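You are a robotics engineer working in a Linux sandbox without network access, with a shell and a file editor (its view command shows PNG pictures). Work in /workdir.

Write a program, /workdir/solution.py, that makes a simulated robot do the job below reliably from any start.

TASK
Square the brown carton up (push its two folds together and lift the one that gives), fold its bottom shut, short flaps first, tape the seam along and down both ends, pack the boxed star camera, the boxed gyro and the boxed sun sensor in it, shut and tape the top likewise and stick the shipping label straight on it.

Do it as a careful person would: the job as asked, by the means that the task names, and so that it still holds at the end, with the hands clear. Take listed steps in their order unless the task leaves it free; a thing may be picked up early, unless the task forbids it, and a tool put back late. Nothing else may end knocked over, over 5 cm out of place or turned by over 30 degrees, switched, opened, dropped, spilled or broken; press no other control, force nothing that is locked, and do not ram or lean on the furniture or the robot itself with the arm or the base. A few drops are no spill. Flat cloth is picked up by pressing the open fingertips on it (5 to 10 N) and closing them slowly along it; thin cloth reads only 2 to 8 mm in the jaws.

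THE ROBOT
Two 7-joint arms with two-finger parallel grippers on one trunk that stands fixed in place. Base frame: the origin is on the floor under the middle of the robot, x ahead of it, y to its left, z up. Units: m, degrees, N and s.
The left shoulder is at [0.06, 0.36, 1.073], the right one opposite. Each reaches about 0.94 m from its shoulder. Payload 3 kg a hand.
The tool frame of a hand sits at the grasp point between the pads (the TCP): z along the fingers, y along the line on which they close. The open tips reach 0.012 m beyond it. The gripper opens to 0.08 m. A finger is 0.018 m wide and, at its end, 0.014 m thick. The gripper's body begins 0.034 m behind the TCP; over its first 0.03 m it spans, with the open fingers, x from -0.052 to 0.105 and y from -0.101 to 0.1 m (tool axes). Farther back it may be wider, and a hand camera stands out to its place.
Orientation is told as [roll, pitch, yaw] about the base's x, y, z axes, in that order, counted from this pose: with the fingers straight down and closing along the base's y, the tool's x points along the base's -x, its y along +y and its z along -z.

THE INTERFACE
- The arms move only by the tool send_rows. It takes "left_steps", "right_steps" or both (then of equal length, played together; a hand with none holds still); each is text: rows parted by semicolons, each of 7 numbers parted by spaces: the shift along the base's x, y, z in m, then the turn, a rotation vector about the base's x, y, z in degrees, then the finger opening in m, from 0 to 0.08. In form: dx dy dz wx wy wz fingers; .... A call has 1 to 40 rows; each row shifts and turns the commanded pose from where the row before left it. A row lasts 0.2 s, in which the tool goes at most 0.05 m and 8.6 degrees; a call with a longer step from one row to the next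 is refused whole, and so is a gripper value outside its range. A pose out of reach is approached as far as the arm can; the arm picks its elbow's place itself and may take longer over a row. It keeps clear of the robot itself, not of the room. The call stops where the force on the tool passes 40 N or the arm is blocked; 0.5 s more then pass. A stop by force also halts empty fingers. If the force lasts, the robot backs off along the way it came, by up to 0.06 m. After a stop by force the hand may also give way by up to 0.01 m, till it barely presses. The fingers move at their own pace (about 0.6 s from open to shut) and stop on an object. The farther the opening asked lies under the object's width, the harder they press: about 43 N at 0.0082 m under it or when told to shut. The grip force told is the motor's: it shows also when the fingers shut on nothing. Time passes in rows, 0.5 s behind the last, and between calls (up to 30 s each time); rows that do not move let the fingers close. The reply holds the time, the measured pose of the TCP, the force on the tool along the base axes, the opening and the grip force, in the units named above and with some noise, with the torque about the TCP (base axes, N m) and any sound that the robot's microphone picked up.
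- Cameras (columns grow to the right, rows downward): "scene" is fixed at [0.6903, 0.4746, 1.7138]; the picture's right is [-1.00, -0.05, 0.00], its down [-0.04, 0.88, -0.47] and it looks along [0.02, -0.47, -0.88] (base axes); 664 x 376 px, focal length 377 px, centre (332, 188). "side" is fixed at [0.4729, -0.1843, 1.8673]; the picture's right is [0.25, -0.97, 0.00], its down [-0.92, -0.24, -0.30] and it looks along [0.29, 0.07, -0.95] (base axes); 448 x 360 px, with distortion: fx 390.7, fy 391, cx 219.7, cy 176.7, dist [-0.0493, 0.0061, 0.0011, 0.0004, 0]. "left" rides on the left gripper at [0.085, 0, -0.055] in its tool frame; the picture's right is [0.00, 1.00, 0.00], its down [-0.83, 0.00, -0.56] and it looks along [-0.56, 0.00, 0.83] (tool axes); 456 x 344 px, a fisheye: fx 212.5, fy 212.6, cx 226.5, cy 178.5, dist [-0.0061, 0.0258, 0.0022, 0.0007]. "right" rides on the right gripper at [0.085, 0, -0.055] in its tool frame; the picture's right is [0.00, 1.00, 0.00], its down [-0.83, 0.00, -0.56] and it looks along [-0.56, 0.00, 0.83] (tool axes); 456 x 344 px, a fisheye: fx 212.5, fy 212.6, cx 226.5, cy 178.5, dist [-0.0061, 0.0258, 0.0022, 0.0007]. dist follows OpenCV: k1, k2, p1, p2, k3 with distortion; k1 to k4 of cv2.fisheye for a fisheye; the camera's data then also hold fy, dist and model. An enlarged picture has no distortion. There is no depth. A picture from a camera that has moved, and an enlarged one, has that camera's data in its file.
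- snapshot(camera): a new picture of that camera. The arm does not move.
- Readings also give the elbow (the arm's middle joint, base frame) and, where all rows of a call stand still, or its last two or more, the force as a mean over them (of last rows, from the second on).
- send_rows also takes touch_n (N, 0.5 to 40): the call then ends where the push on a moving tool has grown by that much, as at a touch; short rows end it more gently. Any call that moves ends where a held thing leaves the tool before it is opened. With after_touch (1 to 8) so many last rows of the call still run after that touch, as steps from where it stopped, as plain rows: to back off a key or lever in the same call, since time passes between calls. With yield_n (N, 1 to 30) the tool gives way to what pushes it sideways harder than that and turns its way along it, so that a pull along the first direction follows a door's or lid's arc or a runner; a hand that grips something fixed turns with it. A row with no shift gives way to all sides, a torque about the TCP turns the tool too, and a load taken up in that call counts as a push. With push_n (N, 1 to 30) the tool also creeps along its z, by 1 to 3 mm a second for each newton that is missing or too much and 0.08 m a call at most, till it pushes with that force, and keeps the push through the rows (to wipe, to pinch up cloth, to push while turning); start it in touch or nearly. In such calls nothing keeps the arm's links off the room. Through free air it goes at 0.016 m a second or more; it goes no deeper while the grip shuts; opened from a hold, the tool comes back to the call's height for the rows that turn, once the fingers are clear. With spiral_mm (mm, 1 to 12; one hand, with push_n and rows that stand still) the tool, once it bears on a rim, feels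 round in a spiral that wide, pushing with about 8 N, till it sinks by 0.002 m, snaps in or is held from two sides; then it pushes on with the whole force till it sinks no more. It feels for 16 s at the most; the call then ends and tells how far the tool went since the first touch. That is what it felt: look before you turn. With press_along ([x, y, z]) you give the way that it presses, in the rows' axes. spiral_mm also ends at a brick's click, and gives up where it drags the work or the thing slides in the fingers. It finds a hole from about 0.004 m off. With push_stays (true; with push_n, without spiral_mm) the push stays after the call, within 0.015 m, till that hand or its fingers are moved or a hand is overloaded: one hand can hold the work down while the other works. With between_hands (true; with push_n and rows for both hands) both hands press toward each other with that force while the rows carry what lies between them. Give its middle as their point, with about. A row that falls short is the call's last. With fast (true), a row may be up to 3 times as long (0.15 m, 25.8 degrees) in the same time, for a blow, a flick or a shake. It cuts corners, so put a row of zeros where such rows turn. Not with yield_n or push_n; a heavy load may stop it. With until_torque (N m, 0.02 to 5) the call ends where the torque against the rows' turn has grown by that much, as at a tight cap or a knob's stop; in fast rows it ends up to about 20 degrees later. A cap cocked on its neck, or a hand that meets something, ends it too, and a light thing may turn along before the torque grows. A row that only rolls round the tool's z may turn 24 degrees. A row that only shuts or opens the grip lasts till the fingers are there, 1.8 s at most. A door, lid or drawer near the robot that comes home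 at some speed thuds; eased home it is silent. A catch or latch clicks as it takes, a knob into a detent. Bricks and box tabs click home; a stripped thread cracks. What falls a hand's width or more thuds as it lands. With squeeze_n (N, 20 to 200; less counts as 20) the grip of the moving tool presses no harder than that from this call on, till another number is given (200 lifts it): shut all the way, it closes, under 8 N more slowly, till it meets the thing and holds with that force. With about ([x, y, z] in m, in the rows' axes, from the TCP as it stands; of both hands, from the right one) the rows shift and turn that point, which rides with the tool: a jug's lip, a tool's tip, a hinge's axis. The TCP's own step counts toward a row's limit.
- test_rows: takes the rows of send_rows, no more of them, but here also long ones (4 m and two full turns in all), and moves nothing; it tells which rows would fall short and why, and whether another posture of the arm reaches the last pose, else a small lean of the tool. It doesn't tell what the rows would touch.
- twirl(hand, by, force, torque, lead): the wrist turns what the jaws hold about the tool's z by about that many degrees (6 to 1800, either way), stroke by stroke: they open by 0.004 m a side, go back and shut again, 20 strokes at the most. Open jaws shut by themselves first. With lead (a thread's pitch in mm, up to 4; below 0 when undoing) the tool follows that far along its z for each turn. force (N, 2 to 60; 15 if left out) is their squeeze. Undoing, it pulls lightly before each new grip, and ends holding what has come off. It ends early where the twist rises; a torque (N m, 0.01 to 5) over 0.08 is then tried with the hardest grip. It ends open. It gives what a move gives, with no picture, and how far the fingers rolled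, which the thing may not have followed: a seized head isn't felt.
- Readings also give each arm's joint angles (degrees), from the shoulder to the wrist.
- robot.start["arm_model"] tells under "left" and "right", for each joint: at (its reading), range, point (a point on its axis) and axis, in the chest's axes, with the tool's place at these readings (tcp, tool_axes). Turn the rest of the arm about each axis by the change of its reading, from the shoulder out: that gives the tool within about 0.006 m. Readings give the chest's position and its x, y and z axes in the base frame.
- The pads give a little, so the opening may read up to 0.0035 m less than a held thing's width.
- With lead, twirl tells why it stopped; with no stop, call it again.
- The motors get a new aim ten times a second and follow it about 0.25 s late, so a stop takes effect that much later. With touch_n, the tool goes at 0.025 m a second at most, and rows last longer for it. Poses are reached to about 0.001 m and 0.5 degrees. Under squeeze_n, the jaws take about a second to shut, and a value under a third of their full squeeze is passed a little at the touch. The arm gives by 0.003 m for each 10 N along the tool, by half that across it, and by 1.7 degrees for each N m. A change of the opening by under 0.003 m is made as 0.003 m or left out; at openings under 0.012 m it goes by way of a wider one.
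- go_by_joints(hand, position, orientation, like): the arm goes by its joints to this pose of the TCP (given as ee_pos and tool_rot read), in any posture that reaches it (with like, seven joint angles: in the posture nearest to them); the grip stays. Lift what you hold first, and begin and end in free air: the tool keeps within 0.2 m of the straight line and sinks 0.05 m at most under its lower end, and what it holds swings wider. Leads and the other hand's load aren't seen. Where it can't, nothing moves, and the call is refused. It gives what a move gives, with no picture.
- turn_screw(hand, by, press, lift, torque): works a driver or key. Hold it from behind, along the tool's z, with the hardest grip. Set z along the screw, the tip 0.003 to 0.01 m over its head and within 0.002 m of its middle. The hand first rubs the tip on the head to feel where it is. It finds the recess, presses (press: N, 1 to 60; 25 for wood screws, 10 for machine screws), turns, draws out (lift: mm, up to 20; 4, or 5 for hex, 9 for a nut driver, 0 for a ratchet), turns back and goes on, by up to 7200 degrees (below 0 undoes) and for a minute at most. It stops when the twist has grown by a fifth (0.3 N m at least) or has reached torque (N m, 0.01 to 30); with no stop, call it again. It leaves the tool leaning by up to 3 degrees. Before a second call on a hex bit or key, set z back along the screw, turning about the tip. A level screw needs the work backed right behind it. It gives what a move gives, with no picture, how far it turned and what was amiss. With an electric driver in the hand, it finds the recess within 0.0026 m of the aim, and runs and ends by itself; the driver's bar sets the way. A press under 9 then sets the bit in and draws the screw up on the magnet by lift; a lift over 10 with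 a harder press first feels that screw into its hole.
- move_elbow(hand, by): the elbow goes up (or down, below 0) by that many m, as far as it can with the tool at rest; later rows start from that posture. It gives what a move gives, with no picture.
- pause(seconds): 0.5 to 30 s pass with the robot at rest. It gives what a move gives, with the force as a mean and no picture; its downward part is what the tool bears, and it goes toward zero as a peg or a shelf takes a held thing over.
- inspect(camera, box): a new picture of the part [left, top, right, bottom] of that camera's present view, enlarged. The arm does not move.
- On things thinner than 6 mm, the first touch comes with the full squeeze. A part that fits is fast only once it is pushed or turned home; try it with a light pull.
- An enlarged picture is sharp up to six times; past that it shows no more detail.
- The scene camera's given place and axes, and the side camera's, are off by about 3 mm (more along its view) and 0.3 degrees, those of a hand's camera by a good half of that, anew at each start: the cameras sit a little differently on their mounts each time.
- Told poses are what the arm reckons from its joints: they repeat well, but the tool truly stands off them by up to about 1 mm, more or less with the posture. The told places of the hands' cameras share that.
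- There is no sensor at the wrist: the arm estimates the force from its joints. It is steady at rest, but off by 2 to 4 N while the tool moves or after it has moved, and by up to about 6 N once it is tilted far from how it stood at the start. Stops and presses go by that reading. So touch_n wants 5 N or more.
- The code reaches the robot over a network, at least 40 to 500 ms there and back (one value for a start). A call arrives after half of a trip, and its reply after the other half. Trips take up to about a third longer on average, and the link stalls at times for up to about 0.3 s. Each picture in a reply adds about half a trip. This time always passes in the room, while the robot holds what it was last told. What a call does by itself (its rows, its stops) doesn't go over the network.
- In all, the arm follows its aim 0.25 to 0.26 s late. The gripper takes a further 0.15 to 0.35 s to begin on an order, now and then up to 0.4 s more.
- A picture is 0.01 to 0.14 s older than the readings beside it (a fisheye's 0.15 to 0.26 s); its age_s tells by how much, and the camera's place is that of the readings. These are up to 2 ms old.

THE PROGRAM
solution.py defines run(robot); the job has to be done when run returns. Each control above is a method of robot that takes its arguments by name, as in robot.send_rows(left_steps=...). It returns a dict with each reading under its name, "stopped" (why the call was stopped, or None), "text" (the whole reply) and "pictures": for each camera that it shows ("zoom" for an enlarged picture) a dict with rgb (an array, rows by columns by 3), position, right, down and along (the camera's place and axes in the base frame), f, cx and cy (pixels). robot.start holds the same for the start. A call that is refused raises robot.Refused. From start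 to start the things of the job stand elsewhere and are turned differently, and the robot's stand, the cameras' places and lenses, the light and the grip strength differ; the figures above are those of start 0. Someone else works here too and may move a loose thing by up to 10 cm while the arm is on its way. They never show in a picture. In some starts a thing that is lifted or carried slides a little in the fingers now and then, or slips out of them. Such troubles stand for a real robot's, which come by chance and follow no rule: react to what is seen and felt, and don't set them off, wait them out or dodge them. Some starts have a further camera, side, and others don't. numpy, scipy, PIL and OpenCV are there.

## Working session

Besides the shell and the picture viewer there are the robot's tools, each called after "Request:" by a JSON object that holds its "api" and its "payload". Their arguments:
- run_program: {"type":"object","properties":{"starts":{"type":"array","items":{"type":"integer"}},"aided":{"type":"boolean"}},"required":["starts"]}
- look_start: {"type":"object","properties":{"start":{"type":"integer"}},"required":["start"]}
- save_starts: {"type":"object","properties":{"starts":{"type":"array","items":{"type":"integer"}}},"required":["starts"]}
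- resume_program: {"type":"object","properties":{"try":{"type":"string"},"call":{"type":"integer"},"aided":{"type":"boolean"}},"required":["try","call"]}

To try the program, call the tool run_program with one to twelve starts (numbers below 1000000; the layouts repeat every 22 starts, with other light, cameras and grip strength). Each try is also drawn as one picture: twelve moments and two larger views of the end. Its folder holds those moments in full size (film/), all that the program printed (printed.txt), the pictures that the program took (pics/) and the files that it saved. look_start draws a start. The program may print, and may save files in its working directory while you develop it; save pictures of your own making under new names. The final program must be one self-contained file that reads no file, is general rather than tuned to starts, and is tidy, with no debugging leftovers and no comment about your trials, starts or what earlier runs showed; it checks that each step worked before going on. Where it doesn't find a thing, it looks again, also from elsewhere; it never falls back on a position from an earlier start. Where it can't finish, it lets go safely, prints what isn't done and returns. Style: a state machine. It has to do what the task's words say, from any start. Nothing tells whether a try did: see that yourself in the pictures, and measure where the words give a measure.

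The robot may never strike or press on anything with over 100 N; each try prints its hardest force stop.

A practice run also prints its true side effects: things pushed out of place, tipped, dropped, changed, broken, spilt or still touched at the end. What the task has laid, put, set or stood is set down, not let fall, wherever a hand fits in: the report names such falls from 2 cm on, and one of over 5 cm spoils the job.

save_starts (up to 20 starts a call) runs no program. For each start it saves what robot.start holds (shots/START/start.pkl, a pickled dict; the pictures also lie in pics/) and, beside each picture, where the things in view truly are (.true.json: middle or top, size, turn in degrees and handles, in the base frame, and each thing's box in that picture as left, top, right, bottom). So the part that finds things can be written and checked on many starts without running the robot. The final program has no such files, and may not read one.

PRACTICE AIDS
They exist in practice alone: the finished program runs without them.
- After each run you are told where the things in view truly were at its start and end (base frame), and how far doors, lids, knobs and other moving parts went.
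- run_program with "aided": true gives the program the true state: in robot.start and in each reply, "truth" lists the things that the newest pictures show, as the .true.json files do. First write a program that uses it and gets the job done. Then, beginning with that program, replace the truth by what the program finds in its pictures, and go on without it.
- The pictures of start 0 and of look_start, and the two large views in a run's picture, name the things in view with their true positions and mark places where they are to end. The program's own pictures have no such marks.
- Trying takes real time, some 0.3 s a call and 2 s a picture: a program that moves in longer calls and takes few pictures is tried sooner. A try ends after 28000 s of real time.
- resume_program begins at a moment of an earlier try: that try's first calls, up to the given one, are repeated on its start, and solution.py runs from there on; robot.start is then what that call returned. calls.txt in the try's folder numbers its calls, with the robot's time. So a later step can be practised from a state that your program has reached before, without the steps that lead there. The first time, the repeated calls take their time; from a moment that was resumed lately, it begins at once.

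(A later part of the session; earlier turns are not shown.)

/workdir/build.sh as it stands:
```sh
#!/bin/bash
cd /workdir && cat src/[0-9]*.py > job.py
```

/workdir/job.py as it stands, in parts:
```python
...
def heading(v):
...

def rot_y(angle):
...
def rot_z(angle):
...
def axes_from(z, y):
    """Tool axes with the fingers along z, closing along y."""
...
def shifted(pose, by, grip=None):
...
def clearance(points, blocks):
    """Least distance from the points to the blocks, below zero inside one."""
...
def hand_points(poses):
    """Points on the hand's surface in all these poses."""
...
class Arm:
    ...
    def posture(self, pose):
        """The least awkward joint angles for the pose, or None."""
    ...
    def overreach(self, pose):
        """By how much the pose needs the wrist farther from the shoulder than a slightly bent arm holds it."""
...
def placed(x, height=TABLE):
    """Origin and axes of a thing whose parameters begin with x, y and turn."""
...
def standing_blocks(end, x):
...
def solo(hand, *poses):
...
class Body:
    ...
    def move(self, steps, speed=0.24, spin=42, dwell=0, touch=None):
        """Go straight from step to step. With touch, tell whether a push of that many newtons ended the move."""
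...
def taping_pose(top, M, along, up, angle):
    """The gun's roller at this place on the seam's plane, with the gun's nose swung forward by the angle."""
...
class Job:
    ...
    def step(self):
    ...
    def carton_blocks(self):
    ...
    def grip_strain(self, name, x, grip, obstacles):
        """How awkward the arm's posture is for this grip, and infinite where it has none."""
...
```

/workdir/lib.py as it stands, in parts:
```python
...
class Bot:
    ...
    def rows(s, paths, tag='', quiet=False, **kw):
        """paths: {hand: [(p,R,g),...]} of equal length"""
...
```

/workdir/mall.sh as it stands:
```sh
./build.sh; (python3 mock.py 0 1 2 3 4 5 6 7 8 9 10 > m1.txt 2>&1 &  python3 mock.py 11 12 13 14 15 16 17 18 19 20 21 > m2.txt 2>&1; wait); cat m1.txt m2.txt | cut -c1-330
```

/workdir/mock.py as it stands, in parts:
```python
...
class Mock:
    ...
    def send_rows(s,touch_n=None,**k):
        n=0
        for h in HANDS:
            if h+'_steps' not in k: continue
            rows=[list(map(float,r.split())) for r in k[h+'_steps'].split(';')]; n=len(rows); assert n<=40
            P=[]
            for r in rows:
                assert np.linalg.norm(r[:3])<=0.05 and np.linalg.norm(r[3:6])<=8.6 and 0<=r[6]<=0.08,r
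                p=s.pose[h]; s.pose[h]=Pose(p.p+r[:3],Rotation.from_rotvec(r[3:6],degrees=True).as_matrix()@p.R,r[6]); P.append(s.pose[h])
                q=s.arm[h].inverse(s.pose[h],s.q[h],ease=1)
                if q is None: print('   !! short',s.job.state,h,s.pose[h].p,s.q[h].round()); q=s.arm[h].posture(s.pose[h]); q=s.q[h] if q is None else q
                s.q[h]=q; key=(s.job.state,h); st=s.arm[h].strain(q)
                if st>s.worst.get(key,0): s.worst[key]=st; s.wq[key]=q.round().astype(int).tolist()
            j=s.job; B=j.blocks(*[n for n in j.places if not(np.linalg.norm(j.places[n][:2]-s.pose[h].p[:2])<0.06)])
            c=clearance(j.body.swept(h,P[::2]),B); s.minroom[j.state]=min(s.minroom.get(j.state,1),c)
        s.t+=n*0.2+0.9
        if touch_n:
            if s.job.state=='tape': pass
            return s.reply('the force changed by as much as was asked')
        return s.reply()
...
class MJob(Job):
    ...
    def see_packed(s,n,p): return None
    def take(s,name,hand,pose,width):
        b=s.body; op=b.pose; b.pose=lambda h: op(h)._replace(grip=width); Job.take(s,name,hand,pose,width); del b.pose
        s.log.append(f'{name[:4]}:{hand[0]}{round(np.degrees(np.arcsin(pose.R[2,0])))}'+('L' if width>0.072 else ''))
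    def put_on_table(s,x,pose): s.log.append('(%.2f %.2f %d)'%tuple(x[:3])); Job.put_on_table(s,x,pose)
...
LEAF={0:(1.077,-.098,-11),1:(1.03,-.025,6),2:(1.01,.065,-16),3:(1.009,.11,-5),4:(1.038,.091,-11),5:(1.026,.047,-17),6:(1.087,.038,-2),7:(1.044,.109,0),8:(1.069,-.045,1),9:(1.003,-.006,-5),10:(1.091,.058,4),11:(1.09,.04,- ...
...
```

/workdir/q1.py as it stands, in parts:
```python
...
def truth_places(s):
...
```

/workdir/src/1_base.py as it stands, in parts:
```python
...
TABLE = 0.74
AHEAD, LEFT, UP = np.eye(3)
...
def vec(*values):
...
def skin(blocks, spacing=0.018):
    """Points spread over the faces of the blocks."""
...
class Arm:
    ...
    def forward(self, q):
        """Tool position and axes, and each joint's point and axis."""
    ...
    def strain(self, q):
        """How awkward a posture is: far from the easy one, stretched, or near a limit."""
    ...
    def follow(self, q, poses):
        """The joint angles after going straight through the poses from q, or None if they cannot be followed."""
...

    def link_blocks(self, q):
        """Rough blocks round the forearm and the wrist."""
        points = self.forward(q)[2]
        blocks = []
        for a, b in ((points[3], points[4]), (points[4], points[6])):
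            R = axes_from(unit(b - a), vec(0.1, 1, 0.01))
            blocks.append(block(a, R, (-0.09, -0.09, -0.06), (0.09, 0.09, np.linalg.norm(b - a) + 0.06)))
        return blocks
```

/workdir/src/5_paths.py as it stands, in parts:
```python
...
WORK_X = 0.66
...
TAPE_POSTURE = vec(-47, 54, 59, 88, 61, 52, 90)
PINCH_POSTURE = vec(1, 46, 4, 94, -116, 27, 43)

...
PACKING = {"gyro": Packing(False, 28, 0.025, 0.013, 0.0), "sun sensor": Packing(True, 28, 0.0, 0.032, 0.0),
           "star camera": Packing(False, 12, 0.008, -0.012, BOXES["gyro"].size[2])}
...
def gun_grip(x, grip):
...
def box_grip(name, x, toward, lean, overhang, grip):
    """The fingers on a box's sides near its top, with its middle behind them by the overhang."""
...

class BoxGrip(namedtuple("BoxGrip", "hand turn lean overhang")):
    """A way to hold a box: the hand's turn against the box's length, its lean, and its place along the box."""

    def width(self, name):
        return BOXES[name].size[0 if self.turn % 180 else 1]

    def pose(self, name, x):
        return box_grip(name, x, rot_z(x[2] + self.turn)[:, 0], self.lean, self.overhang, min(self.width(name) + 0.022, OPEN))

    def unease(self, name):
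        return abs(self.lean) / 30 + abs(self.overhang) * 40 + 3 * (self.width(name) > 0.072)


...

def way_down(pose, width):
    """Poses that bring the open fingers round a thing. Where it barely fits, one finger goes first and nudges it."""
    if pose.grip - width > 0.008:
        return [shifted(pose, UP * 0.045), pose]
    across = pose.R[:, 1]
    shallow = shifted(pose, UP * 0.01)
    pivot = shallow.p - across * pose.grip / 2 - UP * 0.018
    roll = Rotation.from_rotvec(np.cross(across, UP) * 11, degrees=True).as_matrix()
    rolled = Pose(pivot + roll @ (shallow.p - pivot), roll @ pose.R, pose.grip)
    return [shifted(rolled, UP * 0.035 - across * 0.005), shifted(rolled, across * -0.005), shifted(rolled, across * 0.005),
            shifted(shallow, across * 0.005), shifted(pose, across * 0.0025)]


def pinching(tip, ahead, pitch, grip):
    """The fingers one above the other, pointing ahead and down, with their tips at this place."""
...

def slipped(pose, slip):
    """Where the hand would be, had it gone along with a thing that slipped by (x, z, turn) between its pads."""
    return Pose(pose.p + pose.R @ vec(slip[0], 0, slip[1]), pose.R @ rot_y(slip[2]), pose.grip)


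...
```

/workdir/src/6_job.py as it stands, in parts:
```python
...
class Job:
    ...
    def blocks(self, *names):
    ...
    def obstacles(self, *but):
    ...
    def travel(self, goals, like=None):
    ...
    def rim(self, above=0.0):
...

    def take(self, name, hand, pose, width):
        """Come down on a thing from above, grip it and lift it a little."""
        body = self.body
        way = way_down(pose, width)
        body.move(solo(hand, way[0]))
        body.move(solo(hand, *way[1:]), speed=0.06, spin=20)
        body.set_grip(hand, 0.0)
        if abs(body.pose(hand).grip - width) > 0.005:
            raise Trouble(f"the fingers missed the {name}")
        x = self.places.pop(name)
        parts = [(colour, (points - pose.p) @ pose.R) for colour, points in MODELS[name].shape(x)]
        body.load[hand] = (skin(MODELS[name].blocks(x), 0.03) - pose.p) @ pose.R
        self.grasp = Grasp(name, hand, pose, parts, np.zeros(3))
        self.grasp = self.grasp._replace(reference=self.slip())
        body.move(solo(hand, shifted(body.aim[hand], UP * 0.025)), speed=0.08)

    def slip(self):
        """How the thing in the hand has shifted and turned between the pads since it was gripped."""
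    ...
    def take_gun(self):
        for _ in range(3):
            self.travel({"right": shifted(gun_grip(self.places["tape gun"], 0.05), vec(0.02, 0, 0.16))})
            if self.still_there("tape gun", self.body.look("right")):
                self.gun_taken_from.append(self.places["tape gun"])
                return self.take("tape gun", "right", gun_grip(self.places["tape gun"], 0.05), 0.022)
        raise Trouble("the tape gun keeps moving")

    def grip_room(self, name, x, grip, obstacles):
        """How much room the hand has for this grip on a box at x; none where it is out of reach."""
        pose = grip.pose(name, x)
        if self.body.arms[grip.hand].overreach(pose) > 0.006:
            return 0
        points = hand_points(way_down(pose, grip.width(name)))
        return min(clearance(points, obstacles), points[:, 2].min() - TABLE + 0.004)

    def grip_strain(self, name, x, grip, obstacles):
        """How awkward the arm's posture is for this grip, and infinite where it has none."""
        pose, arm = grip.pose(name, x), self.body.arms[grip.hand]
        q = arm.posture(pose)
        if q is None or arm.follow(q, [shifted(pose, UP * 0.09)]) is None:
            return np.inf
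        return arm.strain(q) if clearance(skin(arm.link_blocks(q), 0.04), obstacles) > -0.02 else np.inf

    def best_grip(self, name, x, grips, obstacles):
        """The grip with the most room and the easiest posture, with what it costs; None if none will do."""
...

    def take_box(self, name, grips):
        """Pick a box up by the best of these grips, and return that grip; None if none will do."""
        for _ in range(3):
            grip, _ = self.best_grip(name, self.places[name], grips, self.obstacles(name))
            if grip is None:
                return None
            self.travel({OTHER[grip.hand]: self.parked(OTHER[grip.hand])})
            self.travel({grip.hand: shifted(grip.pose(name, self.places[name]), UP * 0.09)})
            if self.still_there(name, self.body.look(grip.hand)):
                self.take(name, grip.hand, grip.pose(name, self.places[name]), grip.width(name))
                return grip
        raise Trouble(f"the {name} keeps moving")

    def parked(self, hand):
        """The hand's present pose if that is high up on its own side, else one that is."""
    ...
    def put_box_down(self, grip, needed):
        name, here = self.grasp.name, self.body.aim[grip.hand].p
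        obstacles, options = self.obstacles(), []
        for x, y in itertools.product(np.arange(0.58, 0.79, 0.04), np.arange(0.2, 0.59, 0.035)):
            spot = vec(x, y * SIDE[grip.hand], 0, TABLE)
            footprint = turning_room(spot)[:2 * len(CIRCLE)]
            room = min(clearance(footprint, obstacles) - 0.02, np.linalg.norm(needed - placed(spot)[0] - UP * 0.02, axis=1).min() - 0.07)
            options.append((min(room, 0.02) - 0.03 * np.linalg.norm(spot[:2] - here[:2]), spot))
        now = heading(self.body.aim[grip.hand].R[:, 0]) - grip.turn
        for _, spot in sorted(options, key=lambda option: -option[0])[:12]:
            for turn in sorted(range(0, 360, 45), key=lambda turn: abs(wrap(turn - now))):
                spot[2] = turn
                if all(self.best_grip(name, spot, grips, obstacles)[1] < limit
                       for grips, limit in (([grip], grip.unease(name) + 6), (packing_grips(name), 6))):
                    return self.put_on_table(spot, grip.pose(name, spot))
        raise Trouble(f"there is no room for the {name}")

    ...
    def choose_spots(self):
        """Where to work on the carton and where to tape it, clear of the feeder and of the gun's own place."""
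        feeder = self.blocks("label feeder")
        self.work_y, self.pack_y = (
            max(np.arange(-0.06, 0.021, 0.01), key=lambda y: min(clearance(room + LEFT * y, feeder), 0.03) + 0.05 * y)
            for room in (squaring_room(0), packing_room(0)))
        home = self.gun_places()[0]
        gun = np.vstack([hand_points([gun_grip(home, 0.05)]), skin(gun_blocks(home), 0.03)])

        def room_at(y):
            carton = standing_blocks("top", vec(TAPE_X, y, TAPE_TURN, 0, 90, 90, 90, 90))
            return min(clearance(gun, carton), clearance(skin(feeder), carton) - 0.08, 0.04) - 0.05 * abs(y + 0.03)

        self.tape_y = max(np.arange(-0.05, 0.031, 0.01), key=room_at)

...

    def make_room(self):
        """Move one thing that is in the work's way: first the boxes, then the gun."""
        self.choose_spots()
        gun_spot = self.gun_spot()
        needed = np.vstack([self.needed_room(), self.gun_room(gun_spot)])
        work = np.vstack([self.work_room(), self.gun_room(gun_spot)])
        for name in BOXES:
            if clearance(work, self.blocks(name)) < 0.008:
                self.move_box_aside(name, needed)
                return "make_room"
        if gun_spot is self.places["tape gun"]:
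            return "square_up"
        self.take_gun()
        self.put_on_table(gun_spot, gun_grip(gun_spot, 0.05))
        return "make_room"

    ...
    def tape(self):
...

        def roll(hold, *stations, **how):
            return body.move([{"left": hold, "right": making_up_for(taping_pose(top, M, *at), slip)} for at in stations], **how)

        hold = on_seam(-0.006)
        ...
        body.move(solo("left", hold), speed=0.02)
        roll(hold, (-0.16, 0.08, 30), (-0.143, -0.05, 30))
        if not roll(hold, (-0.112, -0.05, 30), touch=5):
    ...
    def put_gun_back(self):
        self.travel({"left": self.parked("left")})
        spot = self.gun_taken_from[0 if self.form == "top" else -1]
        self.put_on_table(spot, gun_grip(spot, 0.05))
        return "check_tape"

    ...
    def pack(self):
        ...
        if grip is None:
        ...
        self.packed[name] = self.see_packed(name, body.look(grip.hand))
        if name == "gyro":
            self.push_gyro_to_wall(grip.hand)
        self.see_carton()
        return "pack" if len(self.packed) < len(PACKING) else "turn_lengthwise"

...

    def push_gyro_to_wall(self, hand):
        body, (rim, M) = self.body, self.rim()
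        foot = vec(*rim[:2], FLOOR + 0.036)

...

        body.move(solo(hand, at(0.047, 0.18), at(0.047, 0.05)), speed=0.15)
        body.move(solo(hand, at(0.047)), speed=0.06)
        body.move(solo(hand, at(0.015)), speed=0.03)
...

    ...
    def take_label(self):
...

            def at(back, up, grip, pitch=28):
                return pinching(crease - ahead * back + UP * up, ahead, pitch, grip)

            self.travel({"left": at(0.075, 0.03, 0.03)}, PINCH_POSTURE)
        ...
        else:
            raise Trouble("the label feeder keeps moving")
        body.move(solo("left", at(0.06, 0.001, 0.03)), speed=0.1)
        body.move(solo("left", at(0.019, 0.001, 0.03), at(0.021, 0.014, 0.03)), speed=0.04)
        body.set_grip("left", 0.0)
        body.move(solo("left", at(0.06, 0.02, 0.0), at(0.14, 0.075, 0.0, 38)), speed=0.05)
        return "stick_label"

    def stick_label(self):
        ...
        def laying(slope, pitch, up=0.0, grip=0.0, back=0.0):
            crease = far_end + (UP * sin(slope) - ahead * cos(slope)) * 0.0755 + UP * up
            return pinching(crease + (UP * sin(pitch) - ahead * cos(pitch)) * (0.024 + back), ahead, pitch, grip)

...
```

```bash
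cd /workdir && python3 - <<'E'
p='src/5_paths.py'; s=open(p).read()
old=s[s.index('class BoxGrip('):s.index('def way_down(')]
new='''class BoxGrip(namedtuple("BoxGrip", "hand turn lean overhang roll")):
    """A way to hold a box: the hand's turn against the box's length, its lean, and its place along the box.

    A hand that comes rolled toward one finger reaches farther; the box then settles between the pads.
    """

    def width(self, name):
        return BOXES[name].size[0 if self.turn % 180 else 1]

    def pose(self, name, x):
        return box_grip(name, x, rot_z(x[2] + self.turn)[:, 0], self.lean, self.overhang, min(self.width(name) + 0.022, OPEN))

    def way(self, name, x):
        """The poses on the way down to the box. Where it barely fits, one finger goes first and nudges it."""
        pose = self.pose(name, x)
        if pose.grip - self.width(name) > 0.008:
            return [shifted(rolled(pose, self.roll), UP * up) for up in (0.045, 0)]
        across = pose.R[:, 1]
        first = shifted(rolled(pose, 11), UP * 0.018 - across * 0.003)
        return [shifted(first, UP * 0.03 - across * 0.005), shifted(first, across * -0.005), shifted(first, across * 0.005),
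                shifted(pose, UP * 0.01 + across * 0.005), shifted(pose, across * 0.0025)]

    def unease(self, name):
        return abs(self.lean) / 30 + abs(self.overhang) * 40 + abs(self.roll) / 5 + 3 * (self.width(name) > 0.072)


def rolled(pose, angle):
    """The pose tipped so that the finger on the positive side is the higher one."""
    return Pose(pose.p, Rotation.from_rotvec(np.cross(pose.R[:, 1], UP) * angle, degrees=True).as_matrix() @ pose.R, pose.grip)


def packing_grips(name):
    way = PACKING[name]
    return [BoxGrip(hand, turn + 90 * way.long_grip, way.lean, way.overhang, 0) for hand in HANDS for turn in (0, 180)]


def moving_grips(name):
    length, width, _ = BOXES[name].size
    spans = {0: length, 180: length, **({90: width, 270: width} if length < OPEN else {})}
    return [BoxGrip(hand, turn, lean, side * (span / 2 - 0.012), roll) for hand in HANDS for turn, span in spans.items()
            for lean in range(-50, 51, 10) for side in (-1, 0, 1) for roll in ((0,) if turn % 180 or lean else (0, -10, 10))]


'''
s=s.replace(old,new)
old=s[s.index('def way_down('):s.index('def slipped(')]
new='''def pinching(tip, ahead, pitch, swing, grip):
    """The fingers one above the other with their tips at this place, in a plane that slopes down ahead by the pitch."""
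    R = axes_from(ahead * cos(pitch) - UP * sin(pitch), UP) @ rot_y(swing)
    return Pose(tip - R[:, 2] * 0.012, R, grip)


'''
s=s.replace(old,new)
s=s.replace("PINCH_POSTURE = vec(1, 46, 4, 94, -116, 27, 43)","PINCH_POSTURE = vec(-20, 50, 30, 100, -125, 50, 20)")
open(p,'w').write(s)

p='src/6_job.py'; s=open(p).read()
s=s.replace('''    def take(self, name, hand, pose, width):
        """Come down on a thing from above, grip it and lift it a little."""
        body = self.body
        way = way_down(pose, width)
''','''    def take(self, name, hand, way, pose, width):
        """Come down on a thing by this way, grip it and lift it a little. It is then held as if gripped at the pose."""
        body = self.body
''')
s=s.replace('''        body.move(solo(hand, shifted(body.aim[hand], UP * 0.025)), speed=0.08)

    def slip''','''        body.move(solo(hand, shifted(body.aim[hand], UP * 0.025)), speed=0.08)

    def slip''')
s=s.replace('''                return self.take("tape gun", "right", gun_grip(self.places["tape gun"], 0.05), 0.022)''','''                pose = gun_grip(self.places["tape gun"], 0.05)
                return self.take("tape gun", "right", [shifted(pose, UP * 0.045), pose], pose, 0.022)''')
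s=s.replace('''        pose = grip.pose(name, x)
        if self.body.arms[grip.hand].overreach(pose) > 0.006:
            return 0
        points = hand_points(way_down(pose, grip.width(name)))
''','''        way = grip.way(name, x)
        if self.body.arms[grip.hand].overreach(way[-1]) > 0.006:
            return 0
        points = hand_points(way)
''')
s=s.replace("pose, arm = grip.pose(name, x), self.body.arms[grip.hand]","pose, arm = grip.way(name, x)[-1], self.body.arms[grip.hand]")
s=s.replace("self.travel({grip.hand: shifted(grip.pose(name, self.places[name]), UP * 0.09)})","self.travel({grip.hand: shifted(grip.way(name, self.places[name])[-1], UP * 0.09)})")
s=s.replace("                self.take(name, grip.hand, grip.pose(name, self.places[name]), grip.width(name))\n                return grip\n",
"                x = self.places[name]\n                self.take(name, grip.hand, grip.way(name, x), grip.pose(name, x), grip.width(name))\n                return grip._replace(roll=0)\n")
s=s.replace("key=lambda y: min(clearance(room + LEFT * y, feeder), 0.03) + 0.05 * y)","key=lambda y: min(clearance(room + LEFT * y, feeder), 0.02) + 0.05 * y)")
s=s.replace('''            if clearance(work, self.blocks(name)) < 0.008:
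''','''            if clearance(work, self.blocks(name)) < 0.008 or self.better_moved_now(name):
''')
s=s.replace('''    def make_room(self):''','''    def better_moved_now(self, name):
        """Whether a box can be gripped now, but not for packing once the carton stands open."""
        x = self.places[name]
        later = self.blocks(*self.places.keys() - {name}) + standing_blocks("top", vec(WORK_X, self.pack_y, 90, 0, 0, 0, -35, -35))
        return (self.best_grip(name, x, packing_grips(name), later)[0] is None
                and self.best_grip(name, x, moving_grips(name), self.obstacles(name))[0] is not None)

    def make_room(self):''')
s=s.replace('''        if name == "gyro":
            self.push_gyro_to_wall(grip.hand)
''','''        if name == "gyro":
            self.push_gyro_to_wall()
''')
s=s.replace('''    def push_gyro_to_wall(self, hand):
        body, (rim, M) = self.body, self.rim()
''','''    def push_gyro_to_wall(self):
        body, hand, (rim, M) = self.body, "right", self.rim()
''')
s=s.replace('''        body.move(solo(hand, at(0.047, 0.18), at(0.047, 0.05)), speed=0.15)
''','''        self.travel({"left": self.parked("left")})
        self.travel({hand: at(0.047, 0.18)})
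        body.move(solo(hand, at(0.047, 0.05)), speed=0.15)
''')
s=s.replace('''            def at(back, up, grip, pitch=28):
                return pinching(crease - ahead * back + UP * up, ahead, pitch, grip)
''','''            self.swing = np.clip(35 - heading(ahead) + heading(label - body.arms["left"].points[1]), 0, 48)

            def at(back, up, grip, pitch=36):
                return pinching(crease - ahead * back + UP * up, ahead, pitch, self.swing, grip)
''')
s=s.replace("(0.024 + back), ahead, pitch, grip)","(0.024 + back), ahead, pitch, self.swing, grip)")
s=s.replace('''        body.move(solo("left", at(0.06, 0.001, 0.03)), speed=0.1)
        body.move(solo("left", at(0.019, 0.001, 0.03), at(0.021, 0.014, 0.03)), speed=0.04)
''','''        body.move(solo("left", at(0.06, 0.003, 0.03)), speed=0.1)
        body.move(solo("left", at(0.018, 0.003, 0.03), at(0.0195, 0.016, 0.03)), speed=0.04)
''')
s=s.replace("at(0.14, 0.075, 0.0, 38)","at(0.12, 0.075, 0.0, 38)")
open(p,'w').write(s)
p='mock.py'; s=open(p).read()
s=s.replace("def take(s,name,hand,pose,width):","def take(s,name,hand,way,pose,width):").replace("Job.take(s,name,hand,pose,width)","Job.take(s,name,hand,way,pose,width)").replace("+('L' if width>0.072 else ''))","+('L' if width>0.072 else '')+('R' if abs(way[-1].R[2,1])>0.1 else ''))")
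open(p,'w').write(s)
E
bash mall.sh
```

```text
0 last finish y 0.02 -0.03 0.02 t 653 cpu 9 gyro:l0 (0.58 0.38 0) sun :l0 (0.70 0.48 270) tape:r0 (0.77 -0.38 0) tape:r0 (0.77 -0.38 0) gyro:l28 sun :l28 star:r12 tape:r0 (0.76 -0.35 -7) {'take_label': 4}
pack: there is no way to grip the sun sensor
1 last pack y 0.02 0.01 0.02 t 316 cpu 4 tape:r0 (0.71 -0.36 0) tape:r0 (0.71 -0.36 0) gyro:l28 {}
2 last finish y 0.02 -0.03 0.02 t 629 cpu 7 star:r-10 (0.66 -0.45 45) tape:r0 (0.80 -0.32 0) tape:r0 (0.80 -0.32 0) gyro:l28 sun :l28 star:r12 tape:r0 (0.76 -0.26 8) {'tape': -7, 'take_label': 4}
3 last finish y 0.02 0.01 0.02 t 643 cpu 8 star:r0 (0.66 -0.45 225) tape:r0 (0.80 -0.32 0) tape:r0 (0.80 -0.32 0) gyro:l28 sun :l28 star:r12 tape:r0 (0.81 -0.23 2) {'take_label': 2}
4 last finish y 0.02 -0.03 0.02 t 634 cpu 7 gyro:l0L (0.58 0.55 180) tape:r0 (0.71 -0.36 0) tape:r0 (0.71 -0.36 0) gyro:l28 sun :l28 star:r12 tape:r0 (0.71 -0.31 8) {'take_label': 1}
5 last finish y 0.02 -0.03 0.02 t 664 cpu 9 gyro:l0L (0.58 0.48 180) sun :l10 (0.74 0.55 225) tape:r0 (0.80 -0.38 0) tape:r0 (0.80 -0.38 0) gyro:l28 sun :l28 star:r12 tape:r0 (0.72 -0.36 6) {'tape': 7, 'take_label': 2}
6 last finish y 0.02 -0.01 0.02 t 648 cpu 7 sun :l30 (0.62 0.48 90) tape:r0 (0.80 -0.46 0) tape:r0 (0.80 -0.46 0) gyro:l28 sun :l28 star:r12 tape:r0 (0.75 -0.25 5) {'take_label': 1}
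7 last finish y 0.02 -0.02 0.02 t 639 cpu 8 gyro:l-10L (0.70 0.45 225) tape:r0 (0.80 -0.32 0) tape:r0 (0.80 -0.32 0) gyro:l28 sun :l28 star:r12 tape:r0 (0.80 -0.24 27) {'take_label': 0}
8 last finish y 0.02 -0.02 0.02 t 638 cpu 8 sun :l0 (0.70 0.52 0) tape:r0 (0.80 -0.32 0) tape:r0 (0.80 -0.32 0) gyro:l28 sun :l28 star:r12 tape:r0 (0.74 -0.25 16) {'take_label': 0}
9 last finish y 0.02 0.02 0.02 t 684 cpu 9 gyro:l0 (0.66 0.41 45) sun :l-10 (0.70 0.58 180) tape:r0 (0.80 -0.48 0) star:r0 (0.58 -0.41 0) tape:r0 (0.80 -0.48 0) gyro:l28 sun :l28 star:r12 tape:r0 (0.70 -0.21 0) {'make_room': 8, 'take_label': 1}
10 last finish y 0.02 0.02 0.02 t 633 cpu 8 star:r0 (0.78 -0.55 45) tape:r0 (0.80 -0.32 0) tape:r0 (0.80 -0.32 0) gyro:l28 sun :l28 star:r12 tape:r0 (0.78 -0.21 5) {'square_up': 8, 'take_label': 0}
11 last finish y 0.02 -0.01 0.02 t 661 cpu 8 gyro:l0L (0.62 0.41 315) sun :l40 (0.66 0.55 315) tape:r0 (0.80 -0.32 0) tape:r0 (0.80 -0.32 0) gyro:l28 sun :l28 star:r12 tape:r0 (0.75 -0.25 5) {'take_label': 1}
12 last finish y 0.02 -0.02 0.02 t 645 cpu 7 gyro:l0 (0.74 0.38 225) tape:r0 (0.80 -0.32 0) tape:r0 (0.80 -0.32 0) gyro:l28 sun :l28 star:r12 tape:r0 (0.73 -0.26 5) {'make_room': 0, 'take_label': 3}
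   !! short make_room left [0.8622 0.2486 0.822 ] [12. 69. -5. 43. -7. 67. 56.]
   !! short make_room left [0.8622 0.2486 0.812 ] [12. 69. -5. 43. -7. 67. 56.]
   !! short make_room left [0.8622 0.2486 0.802 ] [12. 69. -5. 43. -7. 67. 56.]
   !! short make_room left [0.8622 0.2486 0.792 ] [12. 69. -5. 43. -7. 67. 56.]
   !! short make_room left [0.8554 0.2559 0.792 ] [12. 69. -5. 43. -7. 67. 56.]
13 last finish y 0.02 -0.03 0.02 t 662 cpu 9 gyro:l-10L (0.66 0.45 315) sun :l0 (0.74 0.55 225) tape:r0 (0.80 -0.32 0) tape:r0 (0.80 -0.32 0) gyro:l28 sun :l28 star:r12 tape:r0 (0.78 -0.27 12) {'take_label': 0}
14 last finish y -0.05 -0.03 -0.05 t 663 cpu 9 gyro:l-10 (0.58 0.31 180) sun :r-20 (0.62 -0.52 180) tape:r0 (0.80 -0.40 0) tape:r0 (0.80 -0.40 0) gyro:l28 sun :r28 star:r12 tape:r0 (0.76 -0.34 -10) {'take_label': 3}
15 last finish y 0.02 -0.03 0.02 t 640 cpu 8 gyro:l0 (0.58 0.38 135) sun :l-10 (0.66 0.48 225) tape:r0 (0.84 -0.34 -12) gyro:l28 sun :l28 star:r12 tape:r0 (0.84 -0.34 -12) {'make_room': 7, 'take_label': 2}
16 last finish y 0.02 0.0 0.02 t 652 cpu 8 gyro:l0 (0.70 0.48 0) star:r0 (0.78 -0.55 225) tape:r0 (0.80 -0.32 0) tape:r0 (0.80 -0.32 0) gyro:l28 sun :l28 star:r12 tape:r0 (0.75 -0.24 10) {'take_label': 1}
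17 last finish y 0.02 -0.03 0.02 t 661 cpu 8 gyro:r40L (0.58 -0.45 90) sun :l0 (0.78 0.34 270) tape:r0 (0.87 -0.46 -10) gyro:r28 sun :l28 star:r12 tape:r0 (0.87 -0.46 -10) {'take_label': 1}
18 last finish y 0.02 -0.03 0.02 t 637 cpu 7 tape:r0 (0.80 -0.32 0) star:r0 (0.78 -0.55 315) tape:r0 (0.80 -0.32 0) gyro:l28 sun :l28 star:r12 tape:r0 (0.74 -0.27 4) {'take_label': 0}
pack: there is no way to grip the sun sensor
19 last pack y 0.02 -0.03 0.02 t 355 cpu 5 gyro:l0 (0.70 0.41 0) star:r-30 (0.78 -0.58 0) tape:r0 (0.74 -0.40 0) tape:r0 (0.74 -0.40 0) gyro:l28 {'make_room': 8}
20 last finish y 0.02 0.02 0.02 t 657 cpu 9 gyro:l30 (0.58 0.58 180) sun :l0 (0.78 0.31 180) tape:r0 (0.80 -0.32 0) tape:r0 (0.80 -0.32 0) gyro:l28 sun :l28 star:r12 tape:r0 (0.77 -0.21 12) {'make_room': 5, 'pack': 6, 'take_label': 1}
21 last finish y 0.02 0.0 0.02 t 665 cpu 9 gyro:l10 (0.58 0.48 135) sun :l40 (0.78 0.58 135) tape:r0 (0.80 -0.32 0) tape:r0 (0.80 -0.32 0) gyro:l28 sun :l28 star:r12 tape:r0 (0.80 -0.23 20) {'take_label': 0}
```

```bash
cd /workdir && cat > t19.py <<'E'
import sys; A=sys.argv[1:]; sys.argv=sys.argv[:1]
from mock import *
for a in A:
    n,name=a.split(':'); n=int(n); name={'g':'gyro','s':'sun sensor','t':'star camera'}[name]
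    r=Mock(n); j=MJob(r); r.job=j; j.P=truth_places(n); j.C=j.P.pop('lying'); j.log=[]
    j.P['tape gun']=j.P.pop('gun'); j.P['label feeder']=j.P.pop('feeder'); j.P['leaflet']=vec(*LEAF.get(n,(1.1,0,0))); j.step()
    x=j.places[name]; B=j.obstacles(name); rows=[]
    print(n,x,j.places['label feeder'],j.places['leaflet'])
    for g in moving_grips(name):
        way=g.way(name,x); o=j.body.arms[g.hand].overreach(way[-1])
        if o>0.012: continue
        P=hand_points(way); c={k[:4]:round(clearance(P,j.blocks(k))*1000) for k in j.places if k!=name}; c['cart']=round(clearance(P,j.carton_blocks())*1000); c['tab']=round((P[:,2].min()-TABLE+0.004)*1000)
        k=min(c,key=c.get); rows.append((c[k],k,round(o*1000),g))
    for c,k,o,g in sorted(rows,reverse=True)[:7]:
        arm=j.body.arms[g.hand]; q=arm.posture(g.way(name,x)[-1]); print('  ',c,k,o,g[:3],round(g[3],3),g[4],None if q is None else q.round(),j.grip_strain(name,x,g,B))
E
python3 t19.py 1:s 19:s 13:g
```

```text
1 [ 0.915  0.281 58.     0.74 ] [ 0.782  0.42  -2.   ] [ 1.03  -0.025  6.   ]
   15 tab 11 ('left', 270, 30) 0.01 0 [ -12.   91.   49.   34.  -42.   39. -205.] inf
   15 tab 11 ('left', 270, 20) -0.01 0 [ -11.   87.   41.   35.  -37.   48. -203.] inf
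   15 tab 2 ('left', 270, 30) 0.0 0 [ -17.   87.   47.   45.  -43.   35. -202.] inf
   8 labe -6 ('left', 270, 30) -0.01 0 [ -20.   84.   46.   52.  -44.   32. -200.] inf
   7 labe 0 ('left', 270, 40) 0.01 0 [ 13.  80. -18.  45.  66.  30. 112.] inf
   5 labe -9 ('left', 270, 40) 0.0 0 [ 12.  76. -13.  51.  65.  27. 108.] inf
   2 labe -18 ('left', 270, 40) -0.01 0 [ 11.  73. -10.  56.  65.  25. 105.] inf
19 [ 0.863  0.158 69.     0.74 ] [  0.832   0.331 -32.   ] [1.1 0.  0. ]
   9 tab 10 ('left', 180, 0) 0.0 -10 [15. 78. -3. 39.  5. 53. 81.] 2.429924286815762
   9 tab 8 ('left', 180, 0) 0.023 -10 [17. 77. -4. 42.  6. 51. 82.] 2.2240988529325776
   -2 labe 10 ('left', 0, 0) 0.0 10 [ 13.  78.   2.  39.  -1.  53. -97.] 2.2984506200265646
   -2 labe 8 ('left', 0, 0) -0.023 10 [ 14.  76.   3.  43.  -2.  51. -95.] 2.034040559586274
   -13 labe -5 ('left', 270, 20) 0.01 0 [   4.   74.   17.   53.  -20.   35. -180.] 2.4406384414910365
   -13 labe -5 ('left', 90, -20) -0.01 0 [13. 72.  2. 54.  1. 34. -9.] 1.6531093334163418
   -15 labe 10 ('left', 270, 10) 0.0 0 [   8.   79.   14.   39.  -14.   53. -183.] 2.9642156564540385
13 [  0.867   0.264 -47.      0.74 ] [  0.832   0.411 -17.   ] [1.1 0.  0. ]
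   22 tab -39 ('left', 90, 40) -0.014 0 [ 16.  64.  -7.  68. -50.  35. -84.] 1.7225695230366285
   22 labe -37 ('left', 90, 50) 0.0 0 [ 18.  67. -11.  66. -63.  36. -71.] 2.028184474914977
   21 labe -22 ('left', 270, -20) 0.014 0 [ 14.  66.  -7.  63. -15.  41.  65.] 1.460909949401077
   21 labe -30 ('left', 90, 30) -0.014 0 [ 13.  65.  -4.  66. -36.  37. -98.] 1.5596041057563177
   18 cart -44 ('left', 90, 50) -0.014 0 [ 19.  65. -10.  69. -65.  36. -69.] 1.9714501508868438
   15 labe -5 ('left', 270, -10) 0.014 0 [10. 69. -3. 54. -7. 51. 56.] 1.5315259246514903
   15 labe -18 ('left', 90, 20) -0.014 0 [  12.   66.   -3.   61.  -20.   42. -113.] 1.5352163779833328
```

```bash
cd /workdir && python3 - <<'E'
p='src/5_paths.py'; s=open(p).read()
s=s.replace("(0, -10, 10))]","(0, -15, 15))]").replace("abs(self.roll) / 5","abs(self.roll) / 7")
open(p,'w').write(s)
p='src/1_base.py'; s=open(p).read()
s=s.replace('''    def link_blocks(self, q):''','''    def link_clearance(self, q, blocks):
        points = self.forward(q)[2]
        return clearance(np.vstack([np.linspace(points[3], points[4], 12), np.linspace(points[4], points[6], 4)]), blocks) - 0.07

    def link_blocks(self, q):''')
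open(p,'w').write(s)
p='src/6_job.py'; s=open(p).read()
old=s[s.index('    def grip_room('):s.index('    def take_box(')]
new='''    def grip_cost(self, name, x, grip, obstacles):
        """How tight and how far away this grip on a box at x is; infinite where the hand has no room or reach."""
        way = grip.way(name, x)
        overreach = max(map(self.body.arms[grip.hand].overreach, way))
        if overreach > 0.006:
            return np.inf
        points = hand_points(way)
        room = min(clearance(points, obstacles), points[:, 2].min() - TABLE + 0.004)
        return grip.unease(name) + 400 * max(0, 0.015 - room) + 80 * max(0, overreach + 0.02) if room > 0.005 else np.inf

    def grip_strain(self, name, x, grip, obstacles):
        """How awkward the arm's posture is for this grip; infinite where it has none."""
        pose, arm = grip.way(name, x)[-1], self.body.arms[grip.hand]
        q = arm.posture(pose)
        if q is None or arm.follow(q, [shifted(pose, UP * 0.09)]) is None or arm.link_clearance(q, obstacles) < 0:
            return np.inf
        return arm.strain(q)

    def best_grip(self, name, x, grips, obstacles):
        """The grip with the most room and the easiest posture, with what it costs; None if none will do."""
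        costs = {grip: self.grip_cost(name, x, grip, obstacles) for grip in grips}
        best, least = None, np.inf
        for grip in sorted(costs, key=costs.get)[:30]:
            if costs[grip] < least and (cost := costs[grip] + self.grip_strain(name, x, grip, obstacles)) < least:
                best, least = grip, cost
        return best, least

'''
s=s.replace(old,new)
open(p,'w').write(s)
E
./build.sh; python3 mock.py 1 19 13 2 | cut -c1-300; python3 mock.py 12 | grep -E "make_room|tape " | cut -c1-200
```

```text
pack: there is no way to grip the sun sensor
1 last pack y 0.02 0.01 0.02 t 316 cpu 4 tape:r0 (0.71 -0.36 0) tape:r0 (0.71 -0.36 0) gyro:l28 {}
19 last finish y 0.02 -0.03 0.02 t 677 cpu 9 gyro:l0 (0.70 0.41 0) sun :l0R (0.78 0.55 90) star:r-30 (0.78 -0.58 0) tape:r0 (0.74 -0.40 0) tape:r0 (0.74 -0.40 0) gyro:l28 sun :l28 star:r12 tape:r0 (0.74 -0.36 -4) {'make_room': 8, 'take_label': 0}
13 last finish y 0.02 -0.03 0.02 t 648 cpu 9 gyro:l0R (0.70 0.45 315) sun :l0 (0.58 0.38 225) tape:r0 (0.80 -0.32 0) tape:r0 (0.80 -0.32 0) gyro:l28 sun :l28 star:r12 tape:r0 (0.78 -0.27 12) {'take_label': 0}
2 last finish y 0.02 -0.03 0.02 t 629 cpu 7 star:r-10 (0.66 -0.45 45) tape:r0 (0.80 -0.32 0) tape:r0 (0.80 -0.32 0) gyro:l28 sun :l28 star:r12 tape:r0 (0.76 -0.26 8) {'tape': -7, 'take_label': 4}
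make_room 22 cpu 0.9 {'l': (0.9, ''), 'r': (0.2, '')} 0.0
make_room 37 cpu 0.4 {'l': (0.9, ''), 'r': (0.6, '')} 0.0
make_room 37 cpu 0.2 {'l': (0.9, ''), 'r': (0.6, '')} 0.0
   joints tape right [-21.  32.  22.  87.  88.  70.  92.] -> [-47.  47.  63.  89.  62.  52.  96.]
tape 213 cpu 0.4 {'l': (1.9, ''), 'r': (7.2, [23, 3, 26, 154, 155, 69, -74])} 0.021
check_tape 233 cpu 0.2 {'l': (1.1, ''), 'r': (0.9, '')} 0.043
   joints tape right [-21.  37.  23.  89.  87.  70.  85.] -> [-46.  53.  60.  90.  62.  51.  89.]
tape 553 cpu 0.3 {'l': (3.1, ''), 'r': (7.2, [23, 3, 26, 154, 155, 69, -74])} 0.021
check_tape 573 cpu 0.2 {'l': (1.6, ''), 'r': (0.9, '')} 0.043
12 last finish y 0.02 -0.02 0.02 t 645 cpu 8 gyro:l0 (0.74 0.38 225) tape:r0 (0.80 -0.32 0) tape:r0 (0.80 -0.32 0) gyro:l28 sun :l28 star:r12 tape:r0 (0.73 -0.26 5) {'make_room': 0, 'take_label': 3}
```

```bash
cd /workdir && cat >> t19.py <<'E'
    for c,k,o,g in sorted(rows,reverse=True)[:5]:
        arm=j.body.arms[g.hand]; pose=g.way(name,x)[-1]; q=arm.posture(pose)
        if q is not None: print(g[:3],arm.follow(q,[shifted(pose,UP*0.09)]),arm.link_clearance(q,B),arm.forward(q)[2][3:].round(2).tolist())
E
python3 t19.py 1:s | tail -5; sed -i "s/c=clearance(j.body.swept(h,P\[::2\]),B); /c=clearance(j.body.swept(h,P[::2]),B)\n            if VERB and c<0.005 and j.state!='take_label': print('   close',j.state,h,round(c,3),P[0].p,P[-1].p,[n for n in j.places if clearance(j.body.swept(h,P[::2]),j.blocks(n))<0.005])\n            /" mock.py; python3 mock.py 12 | grep close;  python3 mock.py 2 | grep close
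```

```text
('left', 270, 30) [ -19.0821   77.8814   48.5241   50.2334  -41.799    39.7561 -198.9737] -0.0007363033546370773 [[0.38, 0.37, 1.01], [0.76, 0.34, 0.91], [0.76, 0.34, 0.91], [0.88, 0.3, 0.85]]
('left', 270, 20) [ -16.2183   74.2719   42.8502   48.4166  -37.5516   50.4959 -198.7689] 0.0007232697426792778 [[0.38, 0.37, 1.03], [0.76, 0.34, 0.93], [0.76, 0.34, 0.93], [0.88, 0.3, 0.86]]
('left', 270, 30) [ -21.8029   75.4594   48.0502   56.0898  -42.2075   37.5004 -197.5593] -0.006736879741836843 [[0.38, 0.4, 1.03], [0.75, 0.35, 0.9], [0.75, 0.35, 0.9], [0.87, 0.31, 0.85]]
('left', 270, 30) [ -24.2003   73.3455   47.7564   61.1467  -42.7672   35.5333 -196.238 ] -0.01145453859605882 [[0.38, 0.41, 1.05], [0.74, 0.35, 0.9], [0.74, 0.35, 0.9], [0.86, 0.31, 0.85]]
('left', 270, 40) [ 16.8868  67.2859 -21.6169  57.0746  67.1942  33.1759 111.8607] -0.014308017456704798 [[0.38, 0.31, 1.05], [0.75, 0.29, 0.9], [0.75, 0.29, 0.9], [0.87, 0.31, 0.84]]
   close make_room left 0.0 [0.74   0.375  0.7661] [0.74   0.375  0.7661] ['label feeder']
   close make_room left 0.0 [0.74   0.375  0.7661] [0.74   0.375  0.7661] ['label feeder']
   close tape right -0.007 [ 0.8306 -0.2092  1.0807] [ 0.8919 -0.1109  0.9357] ['leaflet']
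```

```bash
cd /workdir && python3 - <<'E'
p='src/1_base.py'; s=open(p).read()
s=s.replace("return clearance(np.vstack([np.linspace(points[3], points[4], 12), np.linspace(points[4], points[6], 4)]), blocks) - 0.07","return clearance(np.linspace(points[3], points[4], 12), blocks) - 0.075")
open(p,'w').write(s)
p='src/6_job.py'; s=open(p).read()
s=s.replace('''                if all(self.best_grip(name, spot, grips, obstacles)[1] < limit
                       for grips, limit in (([grip], grip.unease(name) + 6), (packing_grips(name), 6))):
''','''                if easy(grip) and any(map(easy, packing_grips(name))):
''')
s=s.replace('''        now = heading(self.body.aim[grip.hand].R[:, 0]) - grip.turn
''','''        now = heading(self.body.aim[grip.hand].R[:, 0]) - grip.turn

        def easy(way):
            return self.grip_cost(name, spot, way, obstacles) < way.unease(name) + 1 and self.grip_strain(name, spot, way, obstacles) < 4

''')
s=s.replace("[:12]:\n            for turn in sorted","[:20]:\n            for turn in sorted")
s=s.replace('''            carton = standing_blocks("top", vec(TAPE_X, y, TAPE_TURN, 0, 90, 90, 90, 90))
            return min(clearance(gun, carton), clearance(skin(feeder), carton) - 0.08, 0.04) - 0.05 * abs(y + 0.03)
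''','''            x = vec(TAPE_X, y, TAPE_TURN, 0, 90, 90, 90, 90)
            carton, far_hand = standing_blocks("top", x), hand_points([taping_pose(*placed(x, RIM["top"]), -0.14, -0.05, 30)])
            return min(clearance(gun, carton), clearance(skin(feeder), carton) - 0.08, clearance(far_hand, self.blocks("leaflet")),
                       0.03) - 0.05 * abs(y + 0.03)
''')
s=s.replace("(-0.16, 0.08, 30), (-0.143, -0.05, 30))","(-0.15, 0.06, 30), (-0.14, -0.05, 30))")
open(p,'w').write(s)
E
bash mall.sh
```

```text
0 last finish y 0.02 -0.03 0.02 t 653 cpu 8 gyro:l0 (0.58 0.38 0) sun :l0 (0.70 0.48 270) tape:r0 (0.77 -0.38 0) tape:r0 (0.77 -0.38 0) gyro:l28 sun :l28 star:r12 tape:r0 (0.76 -0.35 -7) {'take_label': 4}
1 last finish y 0.02 0.0 0.02 t 618 cpu 7 tape:r0 (0.71 -0.36 0) tape:r0 (0.71 -0.36 0) gyro:l28 sun :l28 star:r12 tape:r0 (0.70 -0.21 4) {'pack': 6, 'take_label': 1}
2 last finish y 0.02 -0.04 0.02 t 629 cpu 7 star:r-10 (0.66 -0.45 45) tape:r0 (0.80 -0.32 0) tape:r0 (0.80 -0.32 0) gyro:l28 sun :l28 star:r12 tape:r0 (0.76 -0.26 8) {'tape': -7, 'take_label': 4}
3 last finish y 0.02 0.0 0.02 t 643 cpu 8 star:r0 (0.66 -0.45 225) tape:r0 (0.80 -0.32 0) tape:r0 (0.80 -0.32 0) gyro:l28 sun :l28 star:r12 tape:r0 (0.81 -0.23 2) {'take_label': 2}
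4 last finish y 0.02 -0.03 0.02 t 630 cpu 8 gyro:l0R (0.58 0.55 135) tape:r0 (0.71 -0.36 0) tape:r0 (0.71 -0.36 0) gyro:l28 sun :l28 star:r12 tape:r0 (0.71 -0.31 8) {'take_label': 1}
5 last finish y 0.02 -0.05 0.02 t 664 cpu 8 gyro:l0R (0.58 0.48 135) sun :l10 (0.74 0.55 225) tape:r0 (0.80 -0.38 0) tape:r0 (0.80 -0.38 0) gyro:l28 sun :l28 star:r12 tape:r0 (0.72 -0.36 6) {'tape': 5, 'take_label': 2}
6 last finish y 0.02 -0.02 0.02 t 659 cpu 7 sun :l40 (0.62 0.48 45) tape:r0 (0.80 -0.46 0) tape:r0 (0.80 -0.46 0) gyro:l28 sun :l28 star:r12 tape:r0 (0.75 -0.25 5) {'take_label': 1}
7 last finish y 0.02 -0.03 0.02 t 639 cpu 8 gyro:l-10L (0.70 0.45 225) tape:r0 (0.80 -0.32 0) tape:r0 (0.80 -0.32 0) gyro:l28 sun :l28 star:r12 tape:r0 (0.80 -0.24 27) {'take_label': 0}
8 last finish y 0.02 -0.03 0.02 t 638 cpu 8 sun :l0 (0.74 0.55 0) tape:r0 (0.80 -0.32 0) tape:r0 (0.80 -0.32 0) gyro:l28 sun :l28 star:r12 tape:r0 (0.74 -0.25 16) {'take_label': 0}
9 last finish y 0.02 0.03 0.02 t 686 cpu 9 gyro:l0 (0.66 0.41 180) sun :l-20 (0.66 0.55 180) tape:r0 (0.80 -0.48 0) star:r0 (0.58 -0.41 0) tape:r0 (0.80 -0.48 0) gyro:l28 sun :l28 star:r12 tape:r0 (0.70 -0.21 0) {'take_label': 1}
10 last finish y 0.02 0.01 0.02 t 633 cpu 8 star:r0 (0.78 -0.55 45) tape:r0 (0.80 -0.32 0) tape:r0 (0.80 -0.32 0) gyro:l28 sun :l28 star:r12 tape:r0 (0.78 -0.21 5) {'square_up': 8, 'take_label': 0}
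11 last finish y 0.02 -0.02 0.02 t 657 cpu 8 gyro:l0R (0.66 0.41 0) sun :l40 (0.66 0.55 270) tape:r0 (0.80 -0.32 0) tape:r0 (0.80 -0.32 0) gyro:l28 sun :l28 star:r12 tape:r0 (0.75 -0.25 5) {'take_label': 1}
12 last finish y 0.02 -0.03 0.02 t 645 cpu 8 gyro:l0 (0.74 0.38 0) tape:r0 (0.80 -0.32 0) tape:r0 (0.80 -0.32 0) gyro:l28 sun :l28 star:r12 tape:r0 (0.73 -0.26 5) {'take_label': 3}
13 last finish y 0.02 -0.03 0.02 t 648 cpu 9 gyro:l0R (0.70 0.45 315) sun :l0 (0.58 0.38 225) tape:r0 (0.80 -0.32 0) tape:r0 (0.80 -0.32 0) gyro:l28 sun :l28 star:r12 tape:r0 (0.78 -0.27 12) {'take_label': 0}
14 last finish y -0.05 -0.03 -0.05 t 663 cpu 9 gyro:l-10 (0.58 0.31 180) sun :r-20 (0.62 -0.52 180) tape:r0 (0.80 -0.40 0) tape:r0 (0.80 -0.40 0) gyro:l28 sun :r28 star:r12 tape:r0 (0.76 -0.34 -10) {'take_label': 3}
15 last finish y 0.02 -0.03 0.02 t 638 cpu 8 gyro:l0 (0.58 0.38 135) sun :l20 (0.66 0.48 225) tape:r0 (0.84 -0.34 -12) gyro:l28 sun :l28 star:r12 tape:r0 (0.84 -0.34 -12) {'take_label': 2}
16 last finish y 0.02 -0.01 0.02 t 652 cpu 8 gyro:l0 (0.70 0.48 0) star:r0 (0.78 -0.55 225) tape:r0 (0.80 -0.32 0) tape:r0 (0.80 -0.32 0) gyro:l28 sun :l28 star:r12 tape:r0 (0.75 -0.24 10) {'take_label': 1}
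17 last finish y 0.02 -0.03 0.02 t 657 cpu 7 gyro:r40L (0.58 -0.45 45) sun :l0 (0.78 0.34 270) tape:r0 (0.87 -0.46 -10) gyro:r28 sun :l28 star:r12 tape:r0 (0.87 -0.46 -10) {'take_label': 1}
18 last finish y 0.02 -0.03 0.02 t 618 cpu 7 tape:r0 (0.80 -0.32 0) tape:r0 (0.80 -0.32 0) gyro:l28 sun :l28 star:r12 tape:r0 (0.74 -0.27 4) {'pack': 7, 'take_label': 0}
19 last finish y 0.02 -0.03 0.02 t 677 cpu 9 gyro:l0 (0.70 0.41 0) sun :l0R (0.78 0.55 90) star:r-30 (0.78 -0.58 0) tape:r0 (0.74 -0.40 0) tape:r0 (0.74 -0.40 0) gyro:l28 sun :l28 star:r12 tape:r0 (0.74 -0.36 -4) {'make_room': 8, 'take_label': 0}
20 last finish y 0.02 0.01 0.02 t 656 cpu 8 gyro:l40 (0.58 0.58 135) tape:r0 (0.80 -0.32 0) tape:r0 (0.80 -0.32 0) gyro:l28 sun :l28 star:r12 tape:r0 (0.77 -0.21 12) {'take_label': 1}
21 last finish y 0.02 -0.02 0.02 t 654 cpu 8 sun :l40 (0.58 0.48 225) tape:r0 (0.80 -0.32 0) tape:r0 (0.80 -0.32 0) gyro:l28 sun :l28 star:r12 tape:r0 (0.80 -0.23 20) {'take_label': 0}
```

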